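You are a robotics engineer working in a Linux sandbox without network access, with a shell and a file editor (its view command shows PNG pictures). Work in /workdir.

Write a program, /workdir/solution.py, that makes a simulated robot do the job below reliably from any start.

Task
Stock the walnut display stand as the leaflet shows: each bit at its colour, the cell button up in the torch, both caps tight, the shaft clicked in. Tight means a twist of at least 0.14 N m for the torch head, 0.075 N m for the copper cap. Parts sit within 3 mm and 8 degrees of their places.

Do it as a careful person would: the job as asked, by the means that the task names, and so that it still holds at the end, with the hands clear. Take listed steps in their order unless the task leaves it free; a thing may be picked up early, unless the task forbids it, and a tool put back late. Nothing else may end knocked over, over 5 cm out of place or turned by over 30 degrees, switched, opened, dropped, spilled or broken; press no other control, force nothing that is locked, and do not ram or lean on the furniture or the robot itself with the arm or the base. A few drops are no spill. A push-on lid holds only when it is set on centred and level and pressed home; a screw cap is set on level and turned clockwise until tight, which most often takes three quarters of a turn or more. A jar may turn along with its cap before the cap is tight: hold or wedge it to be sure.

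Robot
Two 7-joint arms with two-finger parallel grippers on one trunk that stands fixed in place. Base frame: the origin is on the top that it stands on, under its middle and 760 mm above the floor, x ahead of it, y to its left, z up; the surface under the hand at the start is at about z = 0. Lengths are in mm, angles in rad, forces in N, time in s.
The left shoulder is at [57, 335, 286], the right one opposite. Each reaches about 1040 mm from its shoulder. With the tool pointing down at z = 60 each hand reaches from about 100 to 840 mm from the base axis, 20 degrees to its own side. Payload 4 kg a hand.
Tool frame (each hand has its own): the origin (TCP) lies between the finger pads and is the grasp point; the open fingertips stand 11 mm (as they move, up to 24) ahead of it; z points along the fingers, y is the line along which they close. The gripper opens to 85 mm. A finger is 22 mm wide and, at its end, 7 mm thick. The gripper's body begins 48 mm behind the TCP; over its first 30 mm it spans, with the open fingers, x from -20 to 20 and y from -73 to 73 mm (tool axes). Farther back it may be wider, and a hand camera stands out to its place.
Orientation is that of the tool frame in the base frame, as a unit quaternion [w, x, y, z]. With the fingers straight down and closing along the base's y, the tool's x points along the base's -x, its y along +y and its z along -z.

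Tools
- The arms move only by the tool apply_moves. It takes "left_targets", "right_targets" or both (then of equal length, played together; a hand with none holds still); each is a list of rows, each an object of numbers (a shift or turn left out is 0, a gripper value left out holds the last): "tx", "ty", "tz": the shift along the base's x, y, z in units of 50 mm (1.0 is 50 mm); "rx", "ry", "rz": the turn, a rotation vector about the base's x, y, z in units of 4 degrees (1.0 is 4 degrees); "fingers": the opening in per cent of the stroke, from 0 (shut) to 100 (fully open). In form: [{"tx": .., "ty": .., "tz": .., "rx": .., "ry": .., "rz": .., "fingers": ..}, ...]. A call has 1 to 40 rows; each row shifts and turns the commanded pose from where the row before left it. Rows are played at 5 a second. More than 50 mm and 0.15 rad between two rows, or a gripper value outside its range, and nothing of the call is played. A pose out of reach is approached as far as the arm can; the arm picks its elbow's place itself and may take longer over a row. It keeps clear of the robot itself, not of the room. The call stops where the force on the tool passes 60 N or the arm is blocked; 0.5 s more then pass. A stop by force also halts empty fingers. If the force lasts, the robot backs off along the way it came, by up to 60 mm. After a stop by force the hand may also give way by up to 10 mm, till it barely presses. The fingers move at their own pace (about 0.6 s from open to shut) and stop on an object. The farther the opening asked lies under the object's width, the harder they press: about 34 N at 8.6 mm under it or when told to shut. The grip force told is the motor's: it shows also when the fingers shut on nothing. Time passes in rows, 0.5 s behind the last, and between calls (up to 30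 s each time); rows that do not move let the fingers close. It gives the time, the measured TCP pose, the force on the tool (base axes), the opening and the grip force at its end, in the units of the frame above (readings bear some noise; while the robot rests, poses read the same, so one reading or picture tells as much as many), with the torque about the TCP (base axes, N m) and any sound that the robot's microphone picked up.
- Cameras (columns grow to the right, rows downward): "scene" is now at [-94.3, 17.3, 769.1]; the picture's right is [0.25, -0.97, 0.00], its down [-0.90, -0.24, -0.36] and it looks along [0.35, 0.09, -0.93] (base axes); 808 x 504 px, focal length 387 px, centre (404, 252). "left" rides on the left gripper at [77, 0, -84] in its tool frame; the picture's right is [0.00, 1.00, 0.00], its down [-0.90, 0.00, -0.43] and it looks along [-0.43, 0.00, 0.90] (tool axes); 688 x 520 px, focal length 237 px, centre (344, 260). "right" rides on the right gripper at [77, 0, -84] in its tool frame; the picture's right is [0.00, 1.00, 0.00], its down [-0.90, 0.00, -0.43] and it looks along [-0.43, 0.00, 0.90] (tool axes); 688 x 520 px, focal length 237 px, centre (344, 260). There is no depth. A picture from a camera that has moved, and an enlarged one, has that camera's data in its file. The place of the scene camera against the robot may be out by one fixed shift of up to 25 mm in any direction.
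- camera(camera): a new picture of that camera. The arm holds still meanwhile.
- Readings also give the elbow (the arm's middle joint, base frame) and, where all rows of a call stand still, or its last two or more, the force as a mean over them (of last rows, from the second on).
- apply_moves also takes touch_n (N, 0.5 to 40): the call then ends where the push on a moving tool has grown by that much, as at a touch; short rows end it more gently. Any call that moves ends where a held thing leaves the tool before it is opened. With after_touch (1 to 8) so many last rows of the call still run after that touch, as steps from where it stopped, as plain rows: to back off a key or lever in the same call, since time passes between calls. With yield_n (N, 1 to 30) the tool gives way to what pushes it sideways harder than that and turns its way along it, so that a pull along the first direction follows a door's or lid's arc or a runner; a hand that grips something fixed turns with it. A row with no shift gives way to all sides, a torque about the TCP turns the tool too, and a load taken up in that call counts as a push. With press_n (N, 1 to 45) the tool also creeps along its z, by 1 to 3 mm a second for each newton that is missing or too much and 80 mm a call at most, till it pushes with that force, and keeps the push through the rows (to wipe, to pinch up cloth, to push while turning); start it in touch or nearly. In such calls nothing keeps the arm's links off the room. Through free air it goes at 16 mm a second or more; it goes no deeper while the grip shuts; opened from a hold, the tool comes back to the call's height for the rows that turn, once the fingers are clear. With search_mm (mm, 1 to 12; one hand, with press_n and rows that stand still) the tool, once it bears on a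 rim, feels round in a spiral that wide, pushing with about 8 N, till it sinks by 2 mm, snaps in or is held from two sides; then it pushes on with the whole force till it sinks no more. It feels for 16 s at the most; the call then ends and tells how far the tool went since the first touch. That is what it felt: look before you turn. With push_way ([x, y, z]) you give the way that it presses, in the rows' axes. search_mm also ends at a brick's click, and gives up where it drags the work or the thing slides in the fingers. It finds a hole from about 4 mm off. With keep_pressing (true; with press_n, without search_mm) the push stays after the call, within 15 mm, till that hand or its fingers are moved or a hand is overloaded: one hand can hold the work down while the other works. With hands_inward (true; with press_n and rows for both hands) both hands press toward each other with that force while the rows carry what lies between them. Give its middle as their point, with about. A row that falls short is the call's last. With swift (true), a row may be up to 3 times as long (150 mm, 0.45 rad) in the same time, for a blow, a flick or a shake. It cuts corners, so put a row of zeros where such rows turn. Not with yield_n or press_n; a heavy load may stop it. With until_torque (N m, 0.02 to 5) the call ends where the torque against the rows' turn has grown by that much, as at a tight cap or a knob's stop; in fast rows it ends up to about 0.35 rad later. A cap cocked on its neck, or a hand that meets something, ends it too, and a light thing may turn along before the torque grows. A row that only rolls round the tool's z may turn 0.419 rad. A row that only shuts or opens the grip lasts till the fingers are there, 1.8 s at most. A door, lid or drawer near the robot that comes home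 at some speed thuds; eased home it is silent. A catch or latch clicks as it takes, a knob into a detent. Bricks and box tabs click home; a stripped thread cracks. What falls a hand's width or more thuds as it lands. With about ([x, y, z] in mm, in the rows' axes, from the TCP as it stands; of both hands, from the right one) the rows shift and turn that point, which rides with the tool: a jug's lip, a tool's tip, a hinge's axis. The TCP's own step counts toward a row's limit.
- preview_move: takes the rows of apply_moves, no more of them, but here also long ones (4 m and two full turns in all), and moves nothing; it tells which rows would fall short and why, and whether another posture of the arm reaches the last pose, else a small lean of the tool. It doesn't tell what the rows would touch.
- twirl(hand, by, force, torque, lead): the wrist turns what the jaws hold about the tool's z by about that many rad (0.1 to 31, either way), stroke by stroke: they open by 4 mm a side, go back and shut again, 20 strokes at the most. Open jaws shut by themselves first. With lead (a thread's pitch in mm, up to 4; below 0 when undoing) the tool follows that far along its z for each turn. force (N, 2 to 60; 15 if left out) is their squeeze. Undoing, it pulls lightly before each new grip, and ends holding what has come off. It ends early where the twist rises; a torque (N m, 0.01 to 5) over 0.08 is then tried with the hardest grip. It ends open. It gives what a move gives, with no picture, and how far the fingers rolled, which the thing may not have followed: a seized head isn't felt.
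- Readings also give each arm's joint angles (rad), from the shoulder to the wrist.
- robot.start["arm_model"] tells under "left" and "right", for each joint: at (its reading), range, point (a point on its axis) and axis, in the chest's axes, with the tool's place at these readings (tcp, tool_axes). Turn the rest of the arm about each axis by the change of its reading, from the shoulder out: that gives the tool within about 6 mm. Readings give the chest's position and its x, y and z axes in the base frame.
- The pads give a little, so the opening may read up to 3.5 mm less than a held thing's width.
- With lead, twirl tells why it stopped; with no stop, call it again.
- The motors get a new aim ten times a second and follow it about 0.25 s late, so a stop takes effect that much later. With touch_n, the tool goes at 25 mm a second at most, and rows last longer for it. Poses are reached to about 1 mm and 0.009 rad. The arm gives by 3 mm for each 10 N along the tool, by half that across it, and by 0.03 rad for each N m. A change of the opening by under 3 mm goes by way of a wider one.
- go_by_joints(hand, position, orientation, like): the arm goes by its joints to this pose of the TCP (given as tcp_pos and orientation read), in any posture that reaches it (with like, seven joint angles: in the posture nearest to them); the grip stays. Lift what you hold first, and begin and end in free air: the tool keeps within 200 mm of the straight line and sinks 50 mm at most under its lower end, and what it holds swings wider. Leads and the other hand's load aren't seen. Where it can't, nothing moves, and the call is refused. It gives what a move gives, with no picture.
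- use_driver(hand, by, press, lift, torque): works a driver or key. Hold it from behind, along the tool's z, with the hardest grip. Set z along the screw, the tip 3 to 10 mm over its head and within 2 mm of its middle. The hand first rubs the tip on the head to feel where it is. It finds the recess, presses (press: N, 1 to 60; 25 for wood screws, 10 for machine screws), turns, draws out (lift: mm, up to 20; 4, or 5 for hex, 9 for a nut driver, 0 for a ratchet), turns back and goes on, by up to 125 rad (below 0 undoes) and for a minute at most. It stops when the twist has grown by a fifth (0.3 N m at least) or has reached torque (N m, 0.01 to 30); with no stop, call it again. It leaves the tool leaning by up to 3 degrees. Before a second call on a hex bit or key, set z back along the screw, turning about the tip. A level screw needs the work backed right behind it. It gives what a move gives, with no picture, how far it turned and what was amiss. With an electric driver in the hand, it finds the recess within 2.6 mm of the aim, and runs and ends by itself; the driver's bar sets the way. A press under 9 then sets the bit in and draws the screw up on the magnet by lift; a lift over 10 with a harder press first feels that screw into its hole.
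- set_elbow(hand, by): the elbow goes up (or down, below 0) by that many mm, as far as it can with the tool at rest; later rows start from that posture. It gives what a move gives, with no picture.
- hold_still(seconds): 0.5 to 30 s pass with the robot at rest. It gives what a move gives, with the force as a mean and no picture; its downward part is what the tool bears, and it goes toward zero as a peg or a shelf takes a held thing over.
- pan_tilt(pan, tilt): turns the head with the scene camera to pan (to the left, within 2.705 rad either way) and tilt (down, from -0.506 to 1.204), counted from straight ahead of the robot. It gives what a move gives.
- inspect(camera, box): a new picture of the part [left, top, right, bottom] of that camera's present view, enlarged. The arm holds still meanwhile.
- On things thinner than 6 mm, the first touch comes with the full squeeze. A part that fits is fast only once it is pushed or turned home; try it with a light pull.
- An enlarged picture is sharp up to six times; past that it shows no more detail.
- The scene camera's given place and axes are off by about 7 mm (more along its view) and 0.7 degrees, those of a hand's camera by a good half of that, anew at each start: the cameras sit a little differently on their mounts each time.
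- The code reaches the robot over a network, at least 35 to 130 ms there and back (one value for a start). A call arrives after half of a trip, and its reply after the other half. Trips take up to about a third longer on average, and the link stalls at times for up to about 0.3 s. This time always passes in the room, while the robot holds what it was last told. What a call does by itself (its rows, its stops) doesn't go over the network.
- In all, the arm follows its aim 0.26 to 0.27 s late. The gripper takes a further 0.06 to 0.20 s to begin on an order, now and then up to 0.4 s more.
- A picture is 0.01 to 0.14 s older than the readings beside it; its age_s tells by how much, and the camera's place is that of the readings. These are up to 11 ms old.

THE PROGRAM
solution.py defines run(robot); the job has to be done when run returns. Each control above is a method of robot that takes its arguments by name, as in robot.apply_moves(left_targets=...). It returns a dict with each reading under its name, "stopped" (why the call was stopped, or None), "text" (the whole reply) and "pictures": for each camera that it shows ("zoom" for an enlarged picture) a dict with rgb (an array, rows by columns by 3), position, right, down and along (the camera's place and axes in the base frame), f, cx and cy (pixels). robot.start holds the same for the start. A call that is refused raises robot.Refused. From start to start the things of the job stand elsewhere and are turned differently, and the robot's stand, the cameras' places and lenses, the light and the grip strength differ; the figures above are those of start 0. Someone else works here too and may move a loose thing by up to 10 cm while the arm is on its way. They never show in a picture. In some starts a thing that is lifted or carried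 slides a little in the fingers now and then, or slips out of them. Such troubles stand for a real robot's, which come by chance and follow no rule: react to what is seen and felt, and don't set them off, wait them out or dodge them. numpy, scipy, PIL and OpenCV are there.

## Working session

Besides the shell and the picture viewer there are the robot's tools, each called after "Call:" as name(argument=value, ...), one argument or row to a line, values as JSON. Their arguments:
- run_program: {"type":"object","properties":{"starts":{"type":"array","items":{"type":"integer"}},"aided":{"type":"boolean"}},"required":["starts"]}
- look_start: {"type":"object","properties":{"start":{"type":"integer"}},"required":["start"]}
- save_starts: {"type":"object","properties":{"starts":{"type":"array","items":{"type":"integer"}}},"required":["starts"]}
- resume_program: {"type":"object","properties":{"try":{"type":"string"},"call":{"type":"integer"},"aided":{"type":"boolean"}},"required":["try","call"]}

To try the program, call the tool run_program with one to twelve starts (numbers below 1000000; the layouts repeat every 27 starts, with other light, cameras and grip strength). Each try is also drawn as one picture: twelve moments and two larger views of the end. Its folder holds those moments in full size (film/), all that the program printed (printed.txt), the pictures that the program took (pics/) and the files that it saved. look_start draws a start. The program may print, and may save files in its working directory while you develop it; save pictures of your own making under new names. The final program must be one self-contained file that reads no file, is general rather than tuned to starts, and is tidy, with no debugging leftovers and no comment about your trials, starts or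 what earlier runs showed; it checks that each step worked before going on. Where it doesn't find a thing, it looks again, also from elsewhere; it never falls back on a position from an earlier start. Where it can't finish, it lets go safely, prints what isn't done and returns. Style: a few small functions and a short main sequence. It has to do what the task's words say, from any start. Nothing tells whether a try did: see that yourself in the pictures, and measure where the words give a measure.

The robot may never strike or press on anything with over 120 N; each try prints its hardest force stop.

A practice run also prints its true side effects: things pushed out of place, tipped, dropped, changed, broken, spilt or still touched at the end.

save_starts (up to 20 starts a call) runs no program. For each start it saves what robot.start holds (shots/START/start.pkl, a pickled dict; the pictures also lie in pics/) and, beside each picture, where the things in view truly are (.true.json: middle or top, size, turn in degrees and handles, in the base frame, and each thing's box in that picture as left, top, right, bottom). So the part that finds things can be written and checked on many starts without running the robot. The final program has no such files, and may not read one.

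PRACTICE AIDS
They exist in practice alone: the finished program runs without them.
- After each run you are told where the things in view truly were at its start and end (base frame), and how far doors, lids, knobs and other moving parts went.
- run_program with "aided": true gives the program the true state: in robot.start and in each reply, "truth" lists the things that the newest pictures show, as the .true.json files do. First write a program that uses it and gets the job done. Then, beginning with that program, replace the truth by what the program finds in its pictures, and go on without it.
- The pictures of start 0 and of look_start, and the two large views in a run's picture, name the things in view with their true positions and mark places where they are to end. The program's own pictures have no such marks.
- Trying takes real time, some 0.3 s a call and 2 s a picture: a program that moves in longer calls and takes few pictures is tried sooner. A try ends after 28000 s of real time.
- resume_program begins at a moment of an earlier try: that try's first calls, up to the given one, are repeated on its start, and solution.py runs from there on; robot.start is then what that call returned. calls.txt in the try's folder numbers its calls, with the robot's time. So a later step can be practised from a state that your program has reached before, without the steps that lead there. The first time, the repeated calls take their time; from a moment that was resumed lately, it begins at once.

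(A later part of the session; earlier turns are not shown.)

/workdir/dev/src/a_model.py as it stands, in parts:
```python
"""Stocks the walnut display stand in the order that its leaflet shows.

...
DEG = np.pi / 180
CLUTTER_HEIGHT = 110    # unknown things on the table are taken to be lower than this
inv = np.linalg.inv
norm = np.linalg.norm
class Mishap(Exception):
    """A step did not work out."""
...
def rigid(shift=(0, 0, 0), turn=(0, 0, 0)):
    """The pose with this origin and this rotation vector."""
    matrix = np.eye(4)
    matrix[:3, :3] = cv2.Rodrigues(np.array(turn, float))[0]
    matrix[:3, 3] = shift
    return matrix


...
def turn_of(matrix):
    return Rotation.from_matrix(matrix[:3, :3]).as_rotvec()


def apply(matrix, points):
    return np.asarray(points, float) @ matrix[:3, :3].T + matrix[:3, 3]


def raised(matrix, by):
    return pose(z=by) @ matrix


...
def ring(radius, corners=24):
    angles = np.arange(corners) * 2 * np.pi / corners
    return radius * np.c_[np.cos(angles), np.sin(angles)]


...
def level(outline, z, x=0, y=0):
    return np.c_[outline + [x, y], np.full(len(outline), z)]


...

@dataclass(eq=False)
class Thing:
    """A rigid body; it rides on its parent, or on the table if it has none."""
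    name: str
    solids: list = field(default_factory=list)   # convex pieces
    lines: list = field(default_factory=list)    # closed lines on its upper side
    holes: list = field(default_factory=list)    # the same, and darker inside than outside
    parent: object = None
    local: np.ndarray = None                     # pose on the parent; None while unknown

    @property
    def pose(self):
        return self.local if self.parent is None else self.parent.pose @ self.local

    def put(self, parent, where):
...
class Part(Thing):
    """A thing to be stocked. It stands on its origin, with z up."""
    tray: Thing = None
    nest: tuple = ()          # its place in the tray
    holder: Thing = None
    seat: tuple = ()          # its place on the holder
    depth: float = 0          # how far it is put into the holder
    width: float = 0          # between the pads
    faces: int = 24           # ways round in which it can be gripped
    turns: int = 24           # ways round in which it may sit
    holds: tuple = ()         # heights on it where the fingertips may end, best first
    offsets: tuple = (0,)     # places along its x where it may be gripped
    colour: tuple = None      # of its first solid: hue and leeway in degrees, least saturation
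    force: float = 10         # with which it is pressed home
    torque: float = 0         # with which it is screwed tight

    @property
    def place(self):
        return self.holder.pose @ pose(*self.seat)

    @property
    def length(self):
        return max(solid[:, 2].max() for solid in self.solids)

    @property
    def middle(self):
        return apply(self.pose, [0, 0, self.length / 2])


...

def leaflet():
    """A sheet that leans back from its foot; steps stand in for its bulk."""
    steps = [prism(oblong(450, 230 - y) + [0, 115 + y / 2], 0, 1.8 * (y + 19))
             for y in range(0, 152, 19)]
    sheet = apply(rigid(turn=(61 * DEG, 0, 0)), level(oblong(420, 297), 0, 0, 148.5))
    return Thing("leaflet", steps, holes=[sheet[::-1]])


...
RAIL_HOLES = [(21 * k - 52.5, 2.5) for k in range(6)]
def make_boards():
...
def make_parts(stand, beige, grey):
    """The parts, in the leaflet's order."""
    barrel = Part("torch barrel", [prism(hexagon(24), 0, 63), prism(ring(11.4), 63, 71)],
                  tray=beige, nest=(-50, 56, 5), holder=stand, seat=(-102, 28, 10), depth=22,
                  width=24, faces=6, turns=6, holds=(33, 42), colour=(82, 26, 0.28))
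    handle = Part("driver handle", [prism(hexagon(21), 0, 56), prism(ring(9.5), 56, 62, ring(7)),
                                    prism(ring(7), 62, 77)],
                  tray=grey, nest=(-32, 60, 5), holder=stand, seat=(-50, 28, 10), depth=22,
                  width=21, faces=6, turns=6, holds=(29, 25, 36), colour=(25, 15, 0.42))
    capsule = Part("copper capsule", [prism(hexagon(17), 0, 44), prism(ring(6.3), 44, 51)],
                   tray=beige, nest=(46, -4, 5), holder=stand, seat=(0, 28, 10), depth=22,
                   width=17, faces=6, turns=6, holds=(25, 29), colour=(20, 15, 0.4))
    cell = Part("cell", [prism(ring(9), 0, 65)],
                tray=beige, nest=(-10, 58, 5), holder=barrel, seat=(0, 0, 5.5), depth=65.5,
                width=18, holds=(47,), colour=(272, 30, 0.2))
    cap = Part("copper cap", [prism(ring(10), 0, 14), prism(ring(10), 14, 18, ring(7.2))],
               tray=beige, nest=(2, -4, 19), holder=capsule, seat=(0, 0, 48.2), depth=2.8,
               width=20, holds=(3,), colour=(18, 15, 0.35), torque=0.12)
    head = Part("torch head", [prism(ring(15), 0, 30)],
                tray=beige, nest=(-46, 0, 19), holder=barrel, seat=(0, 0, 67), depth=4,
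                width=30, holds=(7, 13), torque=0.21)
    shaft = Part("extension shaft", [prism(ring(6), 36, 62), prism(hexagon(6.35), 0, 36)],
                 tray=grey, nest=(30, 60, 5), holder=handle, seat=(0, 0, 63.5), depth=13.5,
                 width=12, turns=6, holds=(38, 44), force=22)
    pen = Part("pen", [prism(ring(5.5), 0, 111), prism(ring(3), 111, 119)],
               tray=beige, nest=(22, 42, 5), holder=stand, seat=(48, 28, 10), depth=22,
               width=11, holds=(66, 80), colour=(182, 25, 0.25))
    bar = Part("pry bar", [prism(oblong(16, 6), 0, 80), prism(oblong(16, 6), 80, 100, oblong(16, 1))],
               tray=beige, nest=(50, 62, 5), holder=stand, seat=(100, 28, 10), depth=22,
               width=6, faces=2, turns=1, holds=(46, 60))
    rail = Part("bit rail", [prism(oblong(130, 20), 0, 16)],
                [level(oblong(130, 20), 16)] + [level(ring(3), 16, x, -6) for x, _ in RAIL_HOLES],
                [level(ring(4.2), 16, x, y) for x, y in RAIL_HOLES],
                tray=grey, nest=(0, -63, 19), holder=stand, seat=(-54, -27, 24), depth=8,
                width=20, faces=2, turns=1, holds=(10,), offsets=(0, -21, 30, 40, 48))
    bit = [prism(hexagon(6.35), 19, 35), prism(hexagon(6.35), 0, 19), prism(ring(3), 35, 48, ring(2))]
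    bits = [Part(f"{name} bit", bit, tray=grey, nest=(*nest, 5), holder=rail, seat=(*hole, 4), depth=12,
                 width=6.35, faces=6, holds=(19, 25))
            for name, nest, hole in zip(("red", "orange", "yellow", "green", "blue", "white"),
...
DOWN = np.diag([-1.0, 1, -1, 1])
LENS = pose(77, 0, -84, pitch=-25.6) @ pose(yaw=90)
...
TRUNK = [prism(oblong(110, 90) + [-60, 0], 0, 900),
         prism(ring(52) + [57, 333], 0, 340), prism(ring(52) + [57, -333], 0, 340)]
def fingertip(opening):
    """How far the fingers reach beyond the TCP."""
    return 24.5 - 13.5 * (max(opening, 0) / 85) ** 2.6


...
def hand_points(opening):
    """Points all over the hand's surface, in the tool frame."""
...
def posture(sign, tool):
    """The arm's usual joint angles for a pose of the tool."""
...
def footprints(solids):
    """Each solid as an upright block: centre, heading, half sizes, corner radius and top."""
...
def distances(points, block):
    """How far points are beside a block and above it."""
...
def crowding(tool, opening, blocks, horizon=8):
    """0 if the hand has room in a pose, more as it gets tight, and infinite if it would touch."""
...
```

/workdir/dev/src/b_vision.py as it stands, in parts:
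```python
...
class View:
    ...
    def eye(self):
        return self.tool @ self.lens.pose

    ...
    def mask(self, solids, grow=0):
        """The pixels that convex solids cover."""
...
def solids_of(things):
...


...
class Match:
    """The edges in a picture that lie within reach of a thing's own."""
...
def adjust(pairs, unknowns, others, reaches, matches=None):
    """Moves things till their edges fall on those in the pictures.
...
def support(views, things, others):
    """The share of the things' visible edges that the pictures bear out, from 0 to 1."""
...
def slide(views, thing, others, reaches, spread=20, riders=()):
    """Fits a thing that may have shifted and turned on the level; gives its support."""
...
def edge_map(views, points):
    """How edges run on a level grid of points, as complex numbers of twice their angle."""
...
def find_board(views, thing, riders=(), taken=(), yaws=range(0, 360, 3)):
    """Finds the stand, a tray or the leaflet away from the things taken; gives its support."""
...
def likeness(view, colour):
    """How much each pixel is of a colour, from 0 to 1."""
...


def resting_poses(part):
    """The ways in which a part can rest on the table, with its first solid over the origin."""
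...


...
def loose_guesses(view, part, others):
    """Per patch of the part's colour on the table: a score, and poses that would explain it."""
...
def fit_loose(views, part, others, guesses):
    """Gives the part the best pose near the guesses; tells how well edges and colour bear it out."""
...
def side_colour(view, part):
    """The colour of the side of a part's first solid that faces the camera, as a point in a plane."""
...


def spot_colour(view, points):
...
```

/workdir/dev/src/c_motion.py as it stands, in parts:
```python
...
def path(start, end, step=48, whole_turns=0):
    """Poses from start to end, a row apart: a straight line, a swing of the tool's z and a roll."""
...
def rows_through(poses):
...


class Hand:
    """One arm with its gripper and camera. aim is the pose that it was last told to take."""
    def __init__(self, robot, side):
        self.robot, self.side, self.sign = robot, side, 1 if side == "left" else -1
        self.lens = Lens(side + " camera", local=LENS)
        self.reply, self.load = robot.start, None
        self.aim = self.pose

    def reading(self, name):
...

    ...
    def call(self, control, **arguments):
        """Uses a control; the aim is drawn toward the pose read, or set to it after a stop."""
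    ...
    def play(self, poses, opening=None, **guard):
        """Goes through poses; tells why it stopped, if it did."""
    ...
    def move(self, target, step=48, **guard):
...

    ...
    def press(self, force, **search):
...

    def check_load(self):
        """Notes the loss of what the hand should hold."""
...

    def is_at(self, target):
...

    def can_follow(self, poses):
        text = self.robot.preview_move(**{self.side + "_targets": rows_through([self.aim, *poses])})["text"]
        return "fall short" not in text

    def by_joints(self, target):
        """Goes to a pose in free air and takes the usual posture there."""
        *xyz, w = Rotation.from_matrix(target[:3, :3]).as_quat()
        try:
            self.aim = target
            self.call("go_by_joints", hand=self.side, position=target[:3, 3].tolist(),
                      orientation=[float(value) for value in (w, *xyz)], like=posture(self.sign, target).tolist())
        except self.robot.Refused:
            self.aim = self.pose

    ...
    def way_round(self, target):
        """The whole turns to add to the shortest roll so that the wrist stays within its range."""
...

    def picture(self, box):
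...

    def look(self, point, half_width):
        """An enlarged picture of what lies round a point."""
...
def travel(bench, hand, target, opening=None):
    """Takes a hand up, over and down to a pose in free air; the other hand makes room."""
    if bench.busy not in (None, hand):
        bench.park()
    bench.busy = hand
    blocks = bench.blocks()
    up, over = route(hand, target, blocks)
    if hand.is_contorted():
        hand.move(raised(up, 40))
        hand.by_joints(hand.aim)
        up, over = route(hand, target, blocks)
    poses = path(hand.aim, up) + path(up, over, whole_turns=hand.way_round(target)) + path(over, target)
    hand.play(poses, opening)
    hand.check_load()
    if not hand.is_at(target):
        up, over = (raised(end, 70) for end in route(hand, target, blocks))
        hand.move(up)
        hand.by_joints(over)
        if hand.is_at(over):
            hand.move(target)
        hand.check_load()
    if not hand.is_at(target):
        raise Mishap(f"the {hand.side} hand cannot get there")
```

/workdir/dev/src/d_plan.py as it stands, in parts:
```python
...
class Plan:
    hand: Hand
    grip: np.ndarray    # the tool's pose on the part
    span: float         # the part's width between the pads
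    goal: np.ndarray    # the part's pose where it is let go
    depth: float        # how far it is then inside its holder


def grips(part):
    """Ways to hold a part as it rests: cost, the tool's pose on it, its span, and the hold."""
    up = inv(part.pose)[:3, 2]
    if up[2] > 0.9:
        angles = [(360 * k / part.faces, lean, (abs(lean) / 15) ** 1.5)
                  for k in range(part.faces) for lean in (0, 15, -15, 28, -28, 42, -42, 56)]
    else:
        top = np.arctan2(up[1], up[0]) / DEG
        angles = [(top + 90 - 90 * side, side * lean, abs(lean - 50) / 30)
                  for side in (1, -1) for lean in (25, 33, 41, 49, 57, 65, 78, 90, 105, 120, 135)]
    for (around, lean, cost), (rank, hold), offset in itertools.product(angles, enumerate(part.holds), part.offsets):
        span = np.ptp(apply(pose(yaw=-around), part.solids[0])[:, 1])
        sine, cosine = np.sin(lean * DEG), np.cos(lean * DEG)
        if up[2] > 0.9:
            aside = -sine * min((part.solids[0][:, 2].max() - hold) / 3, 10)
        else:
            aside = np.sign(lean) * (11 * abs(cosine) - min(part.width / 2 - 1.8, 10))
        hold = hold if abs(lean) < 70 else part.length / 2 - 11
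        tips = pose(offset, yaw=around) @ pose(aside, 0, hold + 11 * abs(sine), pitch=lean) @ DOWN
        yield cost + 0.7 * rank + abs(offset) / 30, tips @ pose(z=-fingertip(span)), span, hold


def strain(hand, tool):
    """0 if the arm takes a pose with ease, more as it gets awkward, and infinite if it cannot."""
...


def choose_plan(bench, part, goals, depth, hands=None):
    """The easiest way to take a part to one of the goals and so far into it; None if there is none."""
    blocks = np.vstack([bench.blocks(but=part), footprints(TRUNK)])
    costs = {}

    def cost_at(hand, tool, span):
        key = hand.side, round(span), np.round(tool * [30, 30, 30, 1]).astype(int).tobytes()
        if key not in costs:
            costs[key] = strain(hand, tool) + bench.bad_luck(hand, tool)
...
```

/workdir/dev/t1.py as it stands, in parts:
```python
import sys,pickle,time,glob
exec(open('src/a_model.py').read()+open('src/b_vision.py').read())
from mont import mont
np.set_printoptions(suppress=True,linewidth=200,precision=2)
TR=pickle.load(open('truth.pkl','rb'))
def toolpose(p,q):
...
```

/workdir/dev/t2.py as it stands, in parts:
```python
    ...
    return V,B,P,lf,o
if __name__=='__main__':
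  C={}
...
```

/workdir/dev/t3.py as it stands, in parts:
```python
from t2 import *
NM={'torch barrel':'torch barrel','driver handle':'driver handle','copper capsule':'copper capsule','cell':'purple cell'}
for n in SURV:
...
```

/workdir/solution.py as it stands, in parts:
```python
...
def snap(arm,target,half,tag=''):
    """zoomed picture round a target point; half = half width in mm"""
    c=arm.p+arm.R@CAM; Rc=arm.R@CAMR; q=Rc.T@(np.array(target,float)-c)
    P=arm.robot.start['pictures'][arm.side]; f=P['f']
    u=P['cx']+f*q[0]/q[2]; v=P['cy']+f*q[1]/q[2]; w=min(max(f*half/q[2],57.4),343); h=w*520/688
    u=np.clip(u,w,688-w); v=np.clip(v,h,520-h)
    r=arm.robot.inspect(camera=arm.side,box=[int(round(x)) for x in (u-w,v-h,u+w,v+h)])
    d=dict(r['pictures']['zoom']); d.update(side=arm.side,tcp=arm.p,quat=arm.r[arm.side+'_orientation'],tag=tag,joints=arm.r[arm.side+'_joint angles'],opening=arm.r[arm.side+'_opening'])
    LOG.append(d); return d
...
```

```bash
cd /workdir/dev/src; python3 - <<'E'
s=open('a_model.py').read()
s=s.replace('''    width: float = 0 ''','''    drop: float = 0           # how much farther it slides in when let go
    width: float = 0 ''').replace("depth=65.5,","depth=45, drop=20.5,")
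open('a_model.py','w').write(s)
s=open('c_motion.py').read()
s=s.replace('''    if bench.busy not in (None, hand):
        bench.park()
    bench.busy = hand
''','''    hand.parked = False
''').replace("free air; the other hand makes room.","free air.")
s=s.replace("self.reply, self.load = robot.start, None","self.reply, self.load, self.parked = robot.start, None, False")
a=s.index('    def can_follow'); b=s.index('    def by_joints')
s=s[:a]+'''    def can_reach(self, target):
        """Whether the robot knows a posture that takes the tool there, clear of its own body."""
        poses = path(self.aim, raised(target, 120), whole_turns=self.way_round(target))[::-4][::-1]
        rows = rows_through([self.aim, *poses, target])
        text = self.robot.preview_move(**{self.side + "_targets": rows})["text"]
        return "fall short" not in text or "another" in text

'''+s[b:]
open('c_motion.py','w').write(s)
s=open('d_plan.py').read()
s=s.replace('''    goal: np.ndarray    # the part's pose where it is let go
    depth: float        # how far it is then inside its holder
''','''    goal: Goal
''').replace('''@dataclass
class Plan:''','''@dataclass
class Goal:
    """Where a part is let go: on what (None for the table), in which pose on it, how far inside."""
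    parent: Thing
    local: np.ndarray
    depth: float = 0

    @property
    def pose(self):
        return self.local if self.parent is None else self.parent.pose @ self.local


@dataclass
class Plan:''')
s=s.replace("its span, and the hold.","and its span.").replace("-fingertip(span)), span, hold","-fingertip(span)), span")
a=s.index('def choose_plan')
s=s[:a]+'''def best_plan(bench, part, goals):
    """The easiest way to take a part to one of the goals; None if there is none."""
    blocks, costs = np.vstack([bench.blocks(but=part), footprints(TRUNK)]), {}

    def cost_at(hand, tool, span):
        key = hand.side, round(span), np.round(tool * [30, 30, 30, 1]).astype(int).tobytes()
        if key not in costs:
            cost = strain(hand, tool) + bench.bad_luck(hand, tool)
            costs[key] = cost if cost == np.inf else cost + crowding(tool, span + GAP, blocks)
        return costs[key]

    best, least, ends = None, np.inf, [goal.pose for goal in goals]
    for (cost, grip, span), hand in itertools.product(sorted(grips(part), key=lambda way: way[0]), bench.hands):
        pick, cost = part.pose @ grip, cost + hand.parked
        if cost >= least or cost + cost_at(hand, pick, span) >= least:
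            continue
        wrist = posture(hand.sign, pick)[6]
        cost += cost_at(hand, pick, span) + 0.2 * abs(wrist - hand.reading("joint angles")[6])
        for goal, end in zip(goals, ends):
            if cost + cost_at(hand, end @ grip, span) < least:
                total = cost + cost_at(hand, end @ grip, span) + 0.2 * abs(wrist - posture(hand.sign, end @ grip)[6])
                if total < least:
                    best, least = Plan(hand, grip, span, goal), total
    return best


def checked_plan(bench, part, goals):
    """The easiest plan whose two ends the robot says that it can reach."""
    for _ in range(12):
        plan = best_plan(bench, part, goals)
        if plan is None:
            return None
        ends = (end @ plan.grip for end in (part.pose, plan.goal.pose))
        beyond = next((tool for tool in ends if not plan.hand.can_reach(tool)), None)
        if beyond is None:
            return plan
        bench.failures.append((plan.hand, beyond, np.inf))
    return None


def seat_goals(part):
    x, y, z = part.seat
    return [Goal(part.holder, pose(x, y, z + part.drop, 360 * k / part.turns), part.depth)
            for k in range(part.turns)]


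def free_spots(bench, part, count=5):
    """Bare places on the table, those at a handy distance from the robot first."""
    grid = np.dstack([*np.meshgrid(np.arange(60, 600, 3), np.arange(-520, 520, 3), indexing="ij"),
                      np.zeros((180, 347))])
    taken = np.abs(edge_map(bench.overview, grid)) > 0.22
    for block in np.vstack([bench.blocks(but=part), footprints(TRUNK)]):
        taken |= distances(grid.reshape(-1, 3), block)[0].reshape(taken.shape) == 0
    room = 3 * cv2.distanceTransform(np.pad(~taken, 1).astype(np.uint8), cv2.DIST_L2, 3)[1:-1, 1:-1]
    merit = np.minimum(room, 60) - np.abs(grid[..., 0] - 340) / 12 - norm(grid - part.middle, axis=2) / 40
    merit[room < 25] = -np.inf
    for _ in range(count):
        spot = grid[np.unravel_index(merit.argmax(), merit.shape)]
        if merit.max() > -np.inf:
            yield pose(*spot)
        merit[norm(grid - spot, axis=2) < 70] = -np.inf


def detour_plan(bench, part):
    """A plan that sets a part down where, or how, it can be taken to its seat."""
    origin = part.parent, part.pose
    upright = [pose(yaw=yaw) for yaw in range(0, 360, 30)]
    for rests, spot in itertools.product((upright, resting_poses(part)[1::3]), list(free_spots(bench, part))):
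        goals = []
        for rest in rests:
            part.put(None, spot @ rest)
            if (goals and rests is upright) or best_plan(bench, part, seat_goals(part)):
                goals.append(Goal(None, spot @ rest))
        part.put(*origin)
        plan = goals and checked_plan(bench, part, goals)
        if plan:
            return plan
    raise Mishap(f"no hand can take the {part.name} to its place")


'''
open('d_plan.py','w').write(s)
s=open('a_model.py').read()
s=s.replace("CLUTTER_HEIGHT = 110 ","GAP = 9                 # the fingers open this much wider than a part\nCLUTTER_HEIGHT = 110 ")
open('a_model.py','w').write(s)
E
cat > e_job.py <<'E'
# ---------------------------------------------------------------- what is where

STATIONS = [(340, 190), (450, 400), (210, 330), (430, 90)]    # x and sideways distance for overviews
SURE = 0.3                                                    # support that counts as seeing a thing


class Bench:
    """All that is known about the hands and the things on the table."""

    def __init__(self, robot):
        self.hands = [Hand(robot, "right"), Hand(robot, "left")]
        self.stand, *self.trays = make_boards()
        self.leaflet = make_leaflet()
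        self.parts = make_parts(self.stand, *self.trays)
        self.overview, self.failures, self.done = [], [], []
        for part in self.parts[4:]:
            part.parent, part.local = part.tray, pose(*part.nest)

    def things(self):
        """The things whose place is known."""
        def is_known(thing):
            return not isinstance(thing, Thing) or thing.local is not None and is_known(thing.parent)

        return [thing for thing in [self.stand, *self.trays, self.leaflet, *self.parts] if is_known(thing)]

    def riders(self, board):
        return [part for part in self.parts if part.parent is board]

    def blocks(self, but=None):
        resting = [thing for thing in self.things() if thing is not but and not isinstance(thing.parent, Hand)]
        return footprints(solids_of(resting)).reshape(-1, 7)

    def bad_luck(self, hand, tool):
        """The cost of poses like those in which the hand has failed before."""
        return sum(cost for other, failed, cost in self.failures if other is hand
                   and norm((tool - failed)[:3, 3]) < 30 and norm((tool - failed)[:3, :3]) < 0.55)


def park(bench, hand):
    if not hand.parked:
        travel(bench, hand, pose(290, 520 * hand.sign, 330, 150 * hand.sign) @ DOWN)
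        hand.parked = True


def make_room(bench, hand):
    """Parks the other hand."""
    park(bench, next(other for other in bench.hands if other is not hand))


def take_overview(bench, station):
    """Takes both hands high over the table and a picture with each."""
    hands = sorted(bench.hands, key=lambda hand: hand.sign * hand.pose[1, 3])
    for hand in hands:
        target = pose(station[0], station[1] * hand.sign, 390) @ DOWN
        if bench.overview:
            travel(bench, hand, target, 85)
        else:
            hand.move(raised(hand.aim, max(390 - hand.aim[2, 3], 0)))
            hand.by_joints(target)
    bench.overview = [hand.picture((145, 0, 543, 301)) for hand in bench.hands]
    return bench.overview


def close_views(bench, hand):
    """Pictures of the stand with the wrist turned three ways, each with the edges matched in it."""
    stand, found = bench.stand, []
    known, (x, y) = stand.pose, stand.pose[:2, 3]
    heading = np.arctan2(known[1, 0], known[0, 0]) / DEG
    tools = [pose(max(x, 215), y, 175, yaw) @ pose(30) @ DOWN for yaw in range(0, 360, 10)]
    make_room(bench, hand)
    for wrist in (2.1, 0, -2.1, -1, 1):
        if len(found) < 3:
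            tool = min(tools, key=lambda tool: abs(posture(hand.sign, tool)[6] - wrist))
            if hand.can_reach(tool):
                travel(bench, hand, tool)
                view = hand.picture((165, 40, 523, 311))
                if find_board([view], stand, yaws=heading + np.arange(-6, 7, 3)) > SURE / 2:
                    found.append(Match(view, stand, [], 3))
                stand.put(None, known)
    return found


def calibrate(bench):
    """Learns how each camera sits on its hand from pictures of the stand."""
    stand = bench.stand
    for station in STATIONS:
        fits = [(find_board([view], stand), stand.local) for view in take_overview(bench, station)]
        score, stand.local = max(fits, key=lambda fit: fit[0])
        if score < SURE:
            continue
        matches = [match for hand in bench.hands for match in close_views(bench, hand)]
        near = [match.view for match in matches]
        unknowns = [(stand, rigid(stand.pose[:3, 3]), (20, 20, 0, 0, 0, 5))]
        unknowns += [(hand.lens, LENS, (3, 3, 3, 0.5, 0.5, 0.5)) for hand in bench.hands]
        adjust([(view, stand) for view in near], unknowns, [], (15, 3, 2), matches)
        adjust([(view, stand) for view in near + bench.overview], unknowns, [], (4, 2.5, 1.5, 1))
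        if len(near) >= 4 and min(support([view], [stand], []) for view in near) > SURE:
            return
        for hand in bench.hands:
            hand.lens.local = LENS
    raise Mishap("the stand cannot be made out")


def find_boards(bench, views):
    """Confirms or finds the stand, the trays and the leaflet; those not seen become unknown."""
    taken = []
    for board in [bench.stand, *bench.trays, bench.leaflet]:
        riders = bench.riders(board)
        yaws = range(-110, -69, 2) if board is bench.leaflet else range(0, 360, 3)
        if board.local is None or slide(views, board, riders, (4, 2), 5, riders) < SURE:
            if find_board(views, board, riders, taken, yaws) < SURE:
                board.local = None
                continue
        taken.append(board)
    for view in views if bench.leaflet in taken else ():
        paper = view.rgb[view.mask([apply(bench.leaflet.pose, bench.leaflet.holes[0])], -5)]
        if len(paper) > 2000:
            white = np.percentile(paper, 60, axis=0)
            view.lens.gains = white.mean() / white


def is_in_nest(bench, part, views):
    part.parent, part.local = part.tray, pose(*part.nest)
    view = min(views, key=lambda view: norm(view.eye[:3, 3] - part.middle))
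    body = view.mask(solids_of([part])[:1])
    return body.any() and likeness(view, part.colour)[body].mean() > 0.3


def search(bench, part, views):
    """Looks for a part in its nest, then closely at each patch of its colour on the table."""
    if part.colour and part.tray.local is not None and is_in_nest(bench, part, views):
        return
    part.parent, part.local = None, None
    others = bench.things()
    patches = [(score, guesses, hand) for hand, view in zip(bench.hands, views) if part.colour
               for score, guesses in loose_guesses(view, part, others) if score > 0.15]
    for _, guesses, hand in sorted(patches, key=lambda patch: -patch[0])[:4]:
        part.put(None, guesses[0])
        edges, colour = fit_loose([hand.look(part.middle, 75), *views], part, others, guesses)
        if edges > SURE and colour > 0.2:
            return
    part.local = None


def survey(bench, wanted):
    """Looks over the table, from further stations too, till the boards and the parts wanted are found."""
    for station in STATIONS:
        views = take_overview(bench, station)
        find_boards(bench, views)
        for part in wanted:
            if part.local is None:
                search(bench, part, views)
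        missing = [thing.name for thing in [bench.stand, *bench.trays, *wanted] if thing.local is None]
        if not missing:
            return
    print("Not found:", ", ".join(missing))


def sight(bench, view, thing, spread=4):
    """Refines the place of a thing from a close picture; tells whether it is there."""
    before = thing.local
    riders = bench.riders(thing) if thing in bench.trays else ()
    if slide([view], thing, bench.things(), (spread, spread / 2, 1), spread, riders) > SURE:
        return True
    thing.local = before
    return False


def match_bits(bench):
    """Gives each bit the hole in the rail whose dot has its colour."""
    rail = next(part for part in bench.parts if part.name == "bit rail")
    bits = [part for part in bench.parts if part.holder is rail]
    tray, hand = rail.tray, bench.hands[int(rail.tray.pose[1, 3] > 0)]
    make_room(bench, hand)
    travel(bench, hand, tray.pose @ pose(0, -15, 150, -90) @ pose(0) @ DOWN, 85)
    view = hand.look(apply(tray.pose, [0, -20, 30]), 90)
    if not sight(bench, view, tray):
        raise Mishap("the grey tray has moved")
    dots = [spot_colour(view, apply(rail.pose, level(ring(1.2), 16, x, -6))) for x, _ in RAIL_HOLES]
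    bands = [side_colour(view, bit) for bit in bits]
    nests = [bit.nest for bit in bits]
    for bit, k in zip(bits, linear_sum_assignment(np.abs(np.subtract.outer(dots, bands)))[1]):
        bit.nest, bit.local = nests[k], pose(*nests[k])
        bit.colour = (np.angle(bands[k]) / DEG, 18, 0.2) if abs(bands[k]) > 0.5 else None


# ---------------------------------------------------------------- the steps

def hover_over(tool, hand_opening):
    """A pose above a grasp from which the camera sees the part and the fingers are clear of it."""
    lowest = apply(tool, hand_points(round(hand_opening)))[:, 2].min()
    return raised(tool, max(70, 100 - lowest))


def approach(bench, part):
    """Plans, hovers over the part and looks, till the picture bears out the plan."""
    for _ in range(4):
        plan = checked_plan(bench, part, seat_goals(part)) or detour_plan(bench, part)
        hand, assumed = plan.hand, part.pose
        make_room(bench, hand)
        travel(bench, hand, hover_over(assumed @ plan.grip, plan.span), plan.span + GAP + 20)
        carrier = part.parent or part
        view = hand.look(part.middle, 110 if part.parent else 60)
        if not sight(bench, view, carrier):
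            carrier.local = None
            raise Mishap(f"the {carrier.name} is not where it was")
        support([view], [part], bench.things())
        moved = inv(assumed) @ part.pose
        if norm(moved[:3, 3]) < 5 and norm(turn_of(moved)) < 10 * DEG:
            return plan
    raise Mishap(f"the {part.name} cannot be made out")


def pick(bench, part, plan):
    """Lowers the fingers round the part, feeling for anything in the way, shuts them and lifts."""
    hand, above, tool = plan.hand, plan.hand.aim, part.pose @ plan.grip
    top = max(solid[:, 2].max() for solid in solids_of([part]))
    entry = top + 6 - apply(tool, hand_points(round(plan.span + GAP)))[:, 2].min()
    hand.play(path(hand.aim, raised(tool, entry), 15), plan.span + GAP)
    blocked = hand.move(tool, 5, touch_n=4) or not hand.is_at(tool)
    if not blocked:
        _, _, z = off = (inv(tool) @ hand.pose)[:3, 3]
        held = inv(plan.grip @ rigid((off[0], 0, z), (0, turn_of(inv(tool) @ hand.pose)[1], 0)))
        hand.grip(0)
    if blocked or not -3.5 < hand.opening - plan.span < 1.5:
        hand.grip(plan.span + GAP + 4)
        hand.move(raised(hand.aim, above[2, 3] - hand.aim[2, 3]), 15)
        bench.failures.append((hand, tool, 4))
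        raise Mishap(f"the fingers missed the {part.name}")
    part.parent, part.local, hand.load = hand, held, part
    hand.move(raised(hand.aim, 20), 5)
    hand.check_load()


def insert(hand, part, tool, depth):
    """Lowers the part till it bears, and feels for the hole if that is too early."""
    def shortfall():
        hand.check_load()
        return hand.pose[2, 3] - tool[2, 3]

    hand.move(raised(tool, depth + 4), 13)
    hand.move(raised(tool, -2.5), 2.5, touch_n=6)
    if 1.3 < shortfall() < depth - 2.5:
        hand.press(part.force)
    if depth and shortfall() > max(1.3, depth / 5):
        hand.move(raised(hand.aim, 2))
        hand.press(part.force, search_mm=3)
    return not depth or shortfall() < max(1.5, depth / 3)


def put(bench, part, plan, goal):
    """Carries the part to a goal, puts it in, lets go and draws back."""
    hand = plan.hand
    for _ in range(3):
        travel(bench, hand, raised(goal.pose @ inv(part.local), goal.depth + 30))
        if goal.parent:
            board = goal.parent.parent or goal.parent
            view = hand.look(apply(goal.pose, [0, 0, goal.depth + 10]), 100)
            if not sight(bench, view, board):
                board.local = None
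                raise Mishap(f"the {board.name} is not where it was")
            if goal.parent is not board:
                sight(bench, view, goal.parent, 1.5)
        tool = goal.pose @ inv(part.local)
        if insert(hand, part, tool, goal.depth):
            part.parent, part.local, hand.load = goal.parent, goal.local, None
            hand.grip(plan.span + GAP)
            hand.move(hover_over(hand.aim, plan.span), 15)
            return
        hand.move(raised(hand.aim, goal.depth + 15), 10)
    raise Mishap(f"the {part.name} does not go in")


def carry(bench, part):
    """Takes a part one move nearer to its seat; if that fails, back to where it was."""
    plan = approach(bench, part)
    sunk = max(solid[:, 2].max() for solid in part.parent.solids) - part.local[2, 3] if part.parent else 0
    origin = Goal(part.parent, part.local, sunk)
    pick(bench, part, plan)
    try:
        put(bench, part, plan, plan.goal)
    except Mishap:
        if plan.hand.load:
            put(bench, part, plan, origin)
        raise
    if part.parent is part.holder:
        part.local = raised(part.local, -part.drop)
        support([plan.hand.look(part.middle, 70)], [part], bench.things())


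def screw(bench, part):
    """Turns a cap that sits on its neck clockwise till it is tight."""
    blocks = np.vstack([bench.blocks(but=part), footprints(TRUNK)])
    grip = pose(z=part.holds[0] + 1) @ DOWN @ pose(z=-fingertip(part.width))

    def cost(hand, yaw):
        sweep = [part.pose @ pose(yaw=yaw - back) @ grip for back in range(0, 136, 45)]
        wrist = hand.sign * posture(hand.sign, sweep[0])[6]
        return (4 * hand.parked + abs(wrist + 1) + bench.bad_luck(hand, sweep[0])
                + sum(strain(hand, tool) + crowding(tool, part.width + GAP, blocks) for tool in sweep))

    hand, yaw = min(itertools.product(bench.hands, range(0, 360, 20)), key=lambda way: cost(*way))
    tool = part.pose @ pose(yaw=yaw) @ grip
    bench.failures.append((hand, tool, 4))
    make_room(bench, hand)
    travel(bench, hand, hover_over(tool, part.width), part.width + GAP + 4)
    hand.move(raised(tool, part.length), 20)
    reason = hand.move(tool, 5, touch_n=4)
    for _ in range(2):
        reason = reason or hand.call("twirl", hand=hand.side, by=24, force=15, torque=part.torque, lead=1.5)
    sunk = tool[2, 3] - hand.pose[2, 3]
    hand.grip(part.width + GAP + 4)
    hand.move(hover_over(hand.aim, part.width), 15)
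    part.local = raised(part.local, -min(sunk, 4))
    support([hand.look(part.middle, 70)], [part], bench.things())
    if "torque asked for" not in (reason or ""):
        raise Mishap(f"the {part.name} is not tight")


def stock(bench, part):
    """Gets one part into its place, looking afresh after each mishap."""
    for _ in range(6):
        try:
            if not {part, bench.stand} <= set(bench.things()):
                survey(bench, [part])
            if not {part, bench.stand} <= set(bench.things()):
                return
            if part.name == "bit rail" and part.parent is part.tray:
                match_bits(bench)
            if part.parent is not part.holder:
                carry(bench, part)
            if part.parent is part.holder:
                if part.torque:
                    screw(bench, part)
                bench.done.append(part)
                return
        except Mishap as mishap:
            print(f"{part.name}: {mishap}")


def run(robot):
    bench = Bench(robot)
    try:
        calibrate(bench)
        survey(bench, bench.parts[:4])
        for part in bench.parts:
            if part.holder is bench.stand or part.holder in bench.done:
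                stock(bench, part)
    except Mishap as mishap:
        print(mishap)
    for hand in bench.hands:
        park(bench, hand)
    undone = [part.name for part in bench.parts if part not in bench.done]
    print("Not done: " + ", ".join(undone) if undone else "The stand is stocked.")
E
sed -i 's/^def leaflet():/def make_leaflet():/' a_model.py
cd ..; sed -i 's/leaflet()/make_leaflet()/' t1.py t2.py; cat > hook.py <<'E'


# ================================================================ development hook
import pickle as _pk, json as _json, os as _os, time as _time, traceback as _tb, io as _io
np.set_printoptions(suppress=True, linewidth=250, precision=2)
_CFG = {}
#CFG
_S = dict(n=0, clock=0, log=None, rec=[], bench=None, depth=0)
def _log(*a):
    if _S['log']: print(f"[{_S['n']:3d} {_S['clock']:6.1f}]", *a, file=_S['log'], flush=True)
def _p(T):
    if T is None: return 'None'
    tilt = np.arccos(np.clip(abs(T[2, 2]), 0, 1)) / DEG
    return f"({T[0,3]:.1f},{T[1,3]:.1f},{T[2,3]:.1f} y{np.arctan2(-T[0,1],T[1,1])/DEG:.1f} t{tilt:.1f})"
class _Rec:
    def __init__(s, robot): s._r = robot; s.start = robot.start; s.Refused = robot.Refused
    def __getattr__(s, name):
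        def f(**kw):
            try: r = getattr(s._r, name)(**kw)
            except s.Refused as e:
                _log('REFUSED', name, str(e)[:300]); _S['rec'].append((name, kw, 'refused')); raise
            _S['n'] += 1; _S['clock'] = r.get('clock', _S['clock'])
            q = dict(r); q['pictures'] = {k: {**v, 'rgb': cv2.imencode('.png', np.asarray(v['rgb']))[1]} for k, v in r.get('pictures', {}).items()}
            if _S.get('recf'): _pk.dump((name, kw, q), _S['recf']); _S['recf'].flush()
            side = kw.get('hand') or kw.get('camera') or ('left' if 'left_targets' in kw else 'right')
            if name == 'preview_move':
                if 'short' in r['text']: _log('preview', r['text'][:420])
            elif name != 'inspect':
                rows = kw.get(side + '_targets', []); extra = [l for l in r['text'].split('\n') if not l.startswith(('left_', 'right_', 'chest', 'head', 'clock', 'left j', 'right j'))]
                _log('  ', side[0], name[:5], len(rows), {k: v for k, v in kw.items() if k in ('touch_n', 'press_n', 'search_mm', 'by', 'torque')} or '', r[side + '_tcp_pos'], 'F', r[side + '_ft_force'], 'o', r[side + '_opening'], 'j7', round(r[side + '_joint angles'][6], 1), ' | '.join(extra).replace('; the commanded pose is now the measured one', '')[:330])
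            return r
        return f
def _wrap(name, show, before=None):
    f = globals()[name]
    def g(*a, **k):
        if before: before(*a, **k)
        t = _time.process_time(); _S['depth'] += name in ('find_board', 'fit_loose', 'slide', 'detour_plan')
        try: r = f(*a, **k)
        finally: _S['depth'] -= name in ('find_board', 'fit_loose', 'slide', 'detour_plan')
        if _S['depth'] == 0 and show: _log(name, show(r, *a, **k), f'{_time.process_time()-t:.1f}s')
        return r
    globals()[name] = g
_wrap('find_board', lambda r, v, t, *a, **k: f'{t.name} {r:.2f} {_p(t.local)}')
_wrap('slide', lambda r, v, t, *a, **k: f'{t.name} {r:.2f} {_p(t.pose)}')
_wrap('support', lambda r, v, t, *a, **k: f'{[x.name for x in t][:2]} {r:.2f}')
_wrap('fit_loose', lambda r, v, t, *a, **k: f'{t.name} {np.array(r)} {_p(t.pose)}')
_wrap('search', lambda r, b, t, *a: f'{t.name} {t.parent and t.parent.name} {_p(t.local)}')
_wrap('best_plan', lambda r, b, t, g: r and f'{t.name} {r.hand.side} pick{_p(t.pose@r.grip)} put{_p(r.goal.pose@r.grip)} span {r.span:.1f}')
_wrap('detour_plan', lambda r, b, t: r and f'{t.name} {r.hand.side} pick{_p(t.pose@r.grip)} put{_p(r.goal.pose@r.grip)} part{_p(r.goal.pose)}')
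_wrap('insert', lambda r, h, p, tool, d: f'{p.name} {r} off {(h.pose-tool)[:3,3]} depth {d}')
_wrap('match_bits', lambda r, b: [(p.name, p.nest[:2], p.colour and round(p.colour[0])) for p in b.parts[10:16]])
_wrap('calibrate', lambda r, b: f'{_p(b.stand.pose)} ' + ' '.join(f'{(inv(LENS)@h.lens.local)[:3,3]}{turn_of(inv(LENS)@h.lens.local)/DEG}' for h in b.hands))
def _snap(bench, part):
    _log('=====', part.name)
    if not _S.get('recf'): return
    class P(_pk.Pickler):
        def persistent_id(s, o): return 'robot' if isinstance(o, _Rec) else o.__name__ if isinstance(o, type) and o.__name__ in _CLS else None
    _os.makedirs('snap', exist_ok=True); ov = bench.overview
    with open(f"snap/{_S['n']}.pkl", 'wb') as f: P(f).dump((bench, bench.parts.index(part)))
_CLS = ('Bench', 'Hand', 'Thing', 'Part', 'Lens', 'View')
_wrap('stock', None, _snap)
def _load(path, robot):
    class U(_pk.Unpickler):
        def persistent_load(s, i): return robot if i == 'robot' else globals()[i]
    return U(open(path, 'rb')).load()
_run, _print = run, print
def print(*a, **k):
    if 'file' in k: return _print(*a, **k)
    _log('PRINT', *a); _print(f"{_S['clock']:.0f}s", *a)
def run(robot):
    _S['log'] = open('log.txt', 'w'); _S['recf'] = open('rec.pkl', 'wb'); rr = _Rec(robot); t0 = _time.time()
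    _pk.dump(('start', {}, dict(robot.start)), _S['recf'])
    try:
        if robot.start['clock'] > 0:
            bench, k = _load(_CFG['snap'], rr); _S['n'] = int(_CFG['snap'].split('/')[-1][:-4])
            rr.start = dict(robot.start); rr.start['pictures'] = _pk.load(open('/workdir/shots/0/start.pkl', 'rb'))['pictures']
            for part, new in zip(bench.parts, make_parts(bench.stand, *bench.trays)):
                for key in ('seat', 'depth', 'drop', 'holds', 'force', 'torque', 'solids', 'lines', 'holes', 'offsets'): setattr(part, key, getattr(new, key))
            for part in bench.parts[k:_CFG.get('until', 99)]: stock(bench, part)
            for hand in bench.hands: park(bench, hand)
        elif _CFG.get('until') is not None:
            bench = Bench(rr); calibrate(bench); survey(bench, bench.parts[:4])
            for part in bench.parts[:_CFG['until']]: stock(bench, part)
            _snap(bench, bench.parts[_CFG['until']])
        else: _run(rr)
    except Exception:
        _log(_tb.format_exc()); _print(_tb.format_exc()[-600:])
    _log('real', round(_time.time() - t0), 'cpu', round(_time.process_time()))
E
cat > build.sh <<'E'
#!/bin/bash
# usage: build.sh [clean | python dict]
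cd /workdir/dev; cat src/[a-z]_*.py > main.py
if [ "$1" = clean ]; then cp main.py ../solution.py; else (cat main.py; sed "s|^#CFG|_CFG = ${1:-{\}}|" hook.py) > ../solution.py; fi
python3 -m py_compile ../solution.py && wc -l main.py
E
chmod +x build.sh; ./build.sh; grep -n "^_CFG" ../solution.py
cat > t4.py <<'E'
# offline planning check on all true layouts
import sys,pickle,time
exec(open('/workdir/solution.py').read())
TR=pickle.load(open('truth.pkl','rb'))
NM={'torch barrel':'torch barrel','driver handle':'driver handle','copper capsule':'copper capsule','cell':'purple cell'}
class R: pass
def setup(n):
    r=R(); r.start=pickle.load(open(f'/workdir/shots/{n}/start.pkl','rb')); b=Bench(r); T=TR[n]
    f=lambda k: pose(*T[k]['centre'][:2],yaw=T[k]['yaw'])
    b.stand.local=f('walnut display stand'); b.trays[0].local=f('brass compass')@pose(34,56); b.trays[1].local=f('bit rail')@pose(0,63)
    b.leaflet.local=pose(*(np.round((b.trays[0].local[:2,3]+[107,255]-[30,0])/50)*50+[30,0]),yaw=-90)
    for p in b.parts[:4]:
        t=T[NM[p.name]]
        if t['tilt']>30: p.put(None,pose(*t['centre'][:2],p.width/2,t['yaw']+90,90)@pose(yaw=90,z=-p.length/2))
        elif t['foot_top_z'][0]==5: p.parent,p.local=p.tray,pose(*p.nest)
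        else: p.put(None,f(NM[p.name]))
    return b
if __name__=='__main__':
  for n in map(int,sys.argv[1:]):
    b=setup(n); o=f'{n}: '; t=time.time()
    for p in b.parts:
        pl=best_plan(b,p,seat_goals(p))
        if pl is None: o+=f'{p.name[-4:]}:NONE '; p.parent,p.local=p.holder,pose(*p.seat); continue
        bl=np.vstack([b.blocks(but=p),footprints(TRUNK)]); c=crowding(p.pose@pl.grip,pl.span+GAP,bl),crowding(pl.goal.pose@pl.grip,pl.span+GAP,bl)
        lean=np.arccos(-pl.grip[2,2])/DEG; o+=f"{pl.hand.side[0]}{lean:.0f}"+(f"[{c[0]:.0f},{c[1]:.0f}]" if max(c)>2.6 else '')+' '
        for h in b.hands: h.parked=h is not pl.hand
        pl.hand.reply={**pl.hand.reply,pl.hand.side+'_joint angles':posture(pl.hand.sign,pl.goal.pose@pl.grip)}
        p.parent,p.local=p.holder,raised(pl.goal.local,-p.drop)
    _print(o,round(time.time()-t))
E
python3 t4.py $(seq 0 26)
```

```text
1292 main.py
1298:_CFG = {}
1299:_CFG = {}
0: r0 l15 l0 r15 r15 r15 l15 l0 l0 l15 l28 l28 l28 l15 l15 l15 l0 l15  13
1: r28 l15 r28 r15 r28 r15 r0 r15 r15 r0 r0 l28 l28 l28 l15 l15 l0 oken:NONE  12
2: r0 l0 r0 r28[9,1] r15 r15 l15 l0 r0 r0 r0 l28 l28 l15 l15 l15 l0 l15  11
3: r0 r57[5,1] r28 r15 r28 r15 r0 r15 r15 r0 r0 l28 l28 l15 l15 l0 l0 oken:NONE  11
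4: r0 l28[9,0] r15 r15 r28 r15 r0 r15 r0 r0 r0 l28 l28 l28 l15 l0 l0 oken:NONE  12
5: l0 l0 r15 r15 l0 l0 l0 r0 r0 r0 r0 r28 r0 r15 r0 r0 l0 oken:NONE  12
6: r0 l28[9,0] sule:NONE cell:NONE l0 l15 l15 l0 l0 r0 r15 l42 l28 l28 l15 l15 l0 l15  13
7: r0 l0 r15 r28 l0 l0 l15 r0 r0 r0 r0 l28 l28 l28 l15 l15 l0 oken:NONE  11
8: r0 r0 r15 r0 r15 r15 l15 l0 r0 r0 r0 l28 l28 l28 l15 l15 l0 l15  13
9: r0 l0 l0 r0 l0 l15 l15 r0 r0 r0 r0 l28 l28 l15 l15 l15 l0 r56  11
10: r0 l15 l0 l15 l0 l15 l15 l0 r0 r0 r0 l28 l28 l15 l15 l15 l0 l15  12
11: r0 l28 l0 r15 l0 l0 l15 l0 l0 r0 r0 l28 l28 l28 l15 l15 l0 oken:NONE  12
12: r28 l15 r0 r15 l0 l15 l15 l0 l0 r15[0,3] r0 l28 l28 l28 l28 l15 l0 l15  12
13: r0 r0 r0 r28 r28 r15 r0 r15 r15 r0 r0 l28 l28 l28 l15 l15 l0 oken:NONE  12
14: r0 l15 l0 r15 l0 l0 l15 r15 r15 r0 r0 l28 l28 l28 l15 l15 l0 oken:NONE  13
15: r15 l15 l0 r15 r28 r15 r0 r0 r0 r0 r0 l28 l28 l28 l15 l15 l0 oken:NONE  13
16: r15 l28[8,0] r42[0,3] r15 l0 l15 l15 l0 l0 r0 r0 l28 l28 l28 l15 l15 l0 l15  13
17: r0 l15 r0 r15 r15 r15 l15 l0 l0 r15[2,4] r15 l28 l28 l28 l28 l15 l0 l15  13
18: r0 l15 r15 r28 l0 l0 l0 r15 r15 r0 r0 l28 l28 l15 l15 l15 l0 oken:NONE  12
19: l0 l15 r0 r15 l0 l0 l15 r15 l15 l15 r0 l28 l28 l15 l15 l15 l0[0,3] oken:NONE  13
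20: r0 l28 l15 l15 l15 l15 l28 l15 l0 rail:NONE r15 l42 l28 l28 l28 r0 r0 l28  14
21: r15 l15 sule:NONE r28 l0 l15 l15 l0 l0 rail:NONE l28 l28 l28 l28 l28 l15 l0 l15  12
22: r15 r15 r15 r15 r28 r15 r15 r15 l28 l15 l15 l42 l28 l15 l0 l0 l0 oken:NONE  15
23: r15 l15 l0 r15 l0 l0 l0 r0 r0 r0 l15 l28 l28 l15 r0 r0 l0 oken:NONE  14
24: l0 l15 l15 l0 l15 l0 l15 l15 r15 r15 l28 l28 r0 r15 r0 r0 l15 oken:NONE  12
25: r0 l15 l15 l15 l0 l15 l15 l0 l0 r0[0,3] l15 l42 l28 l28 l28 l15 l0 l28  11
26: r0 l15 l0 r15 r15 r15 l15 l0 r0 r0 r0 l28 l28 l28 l15 l15 l0 l15  12
```

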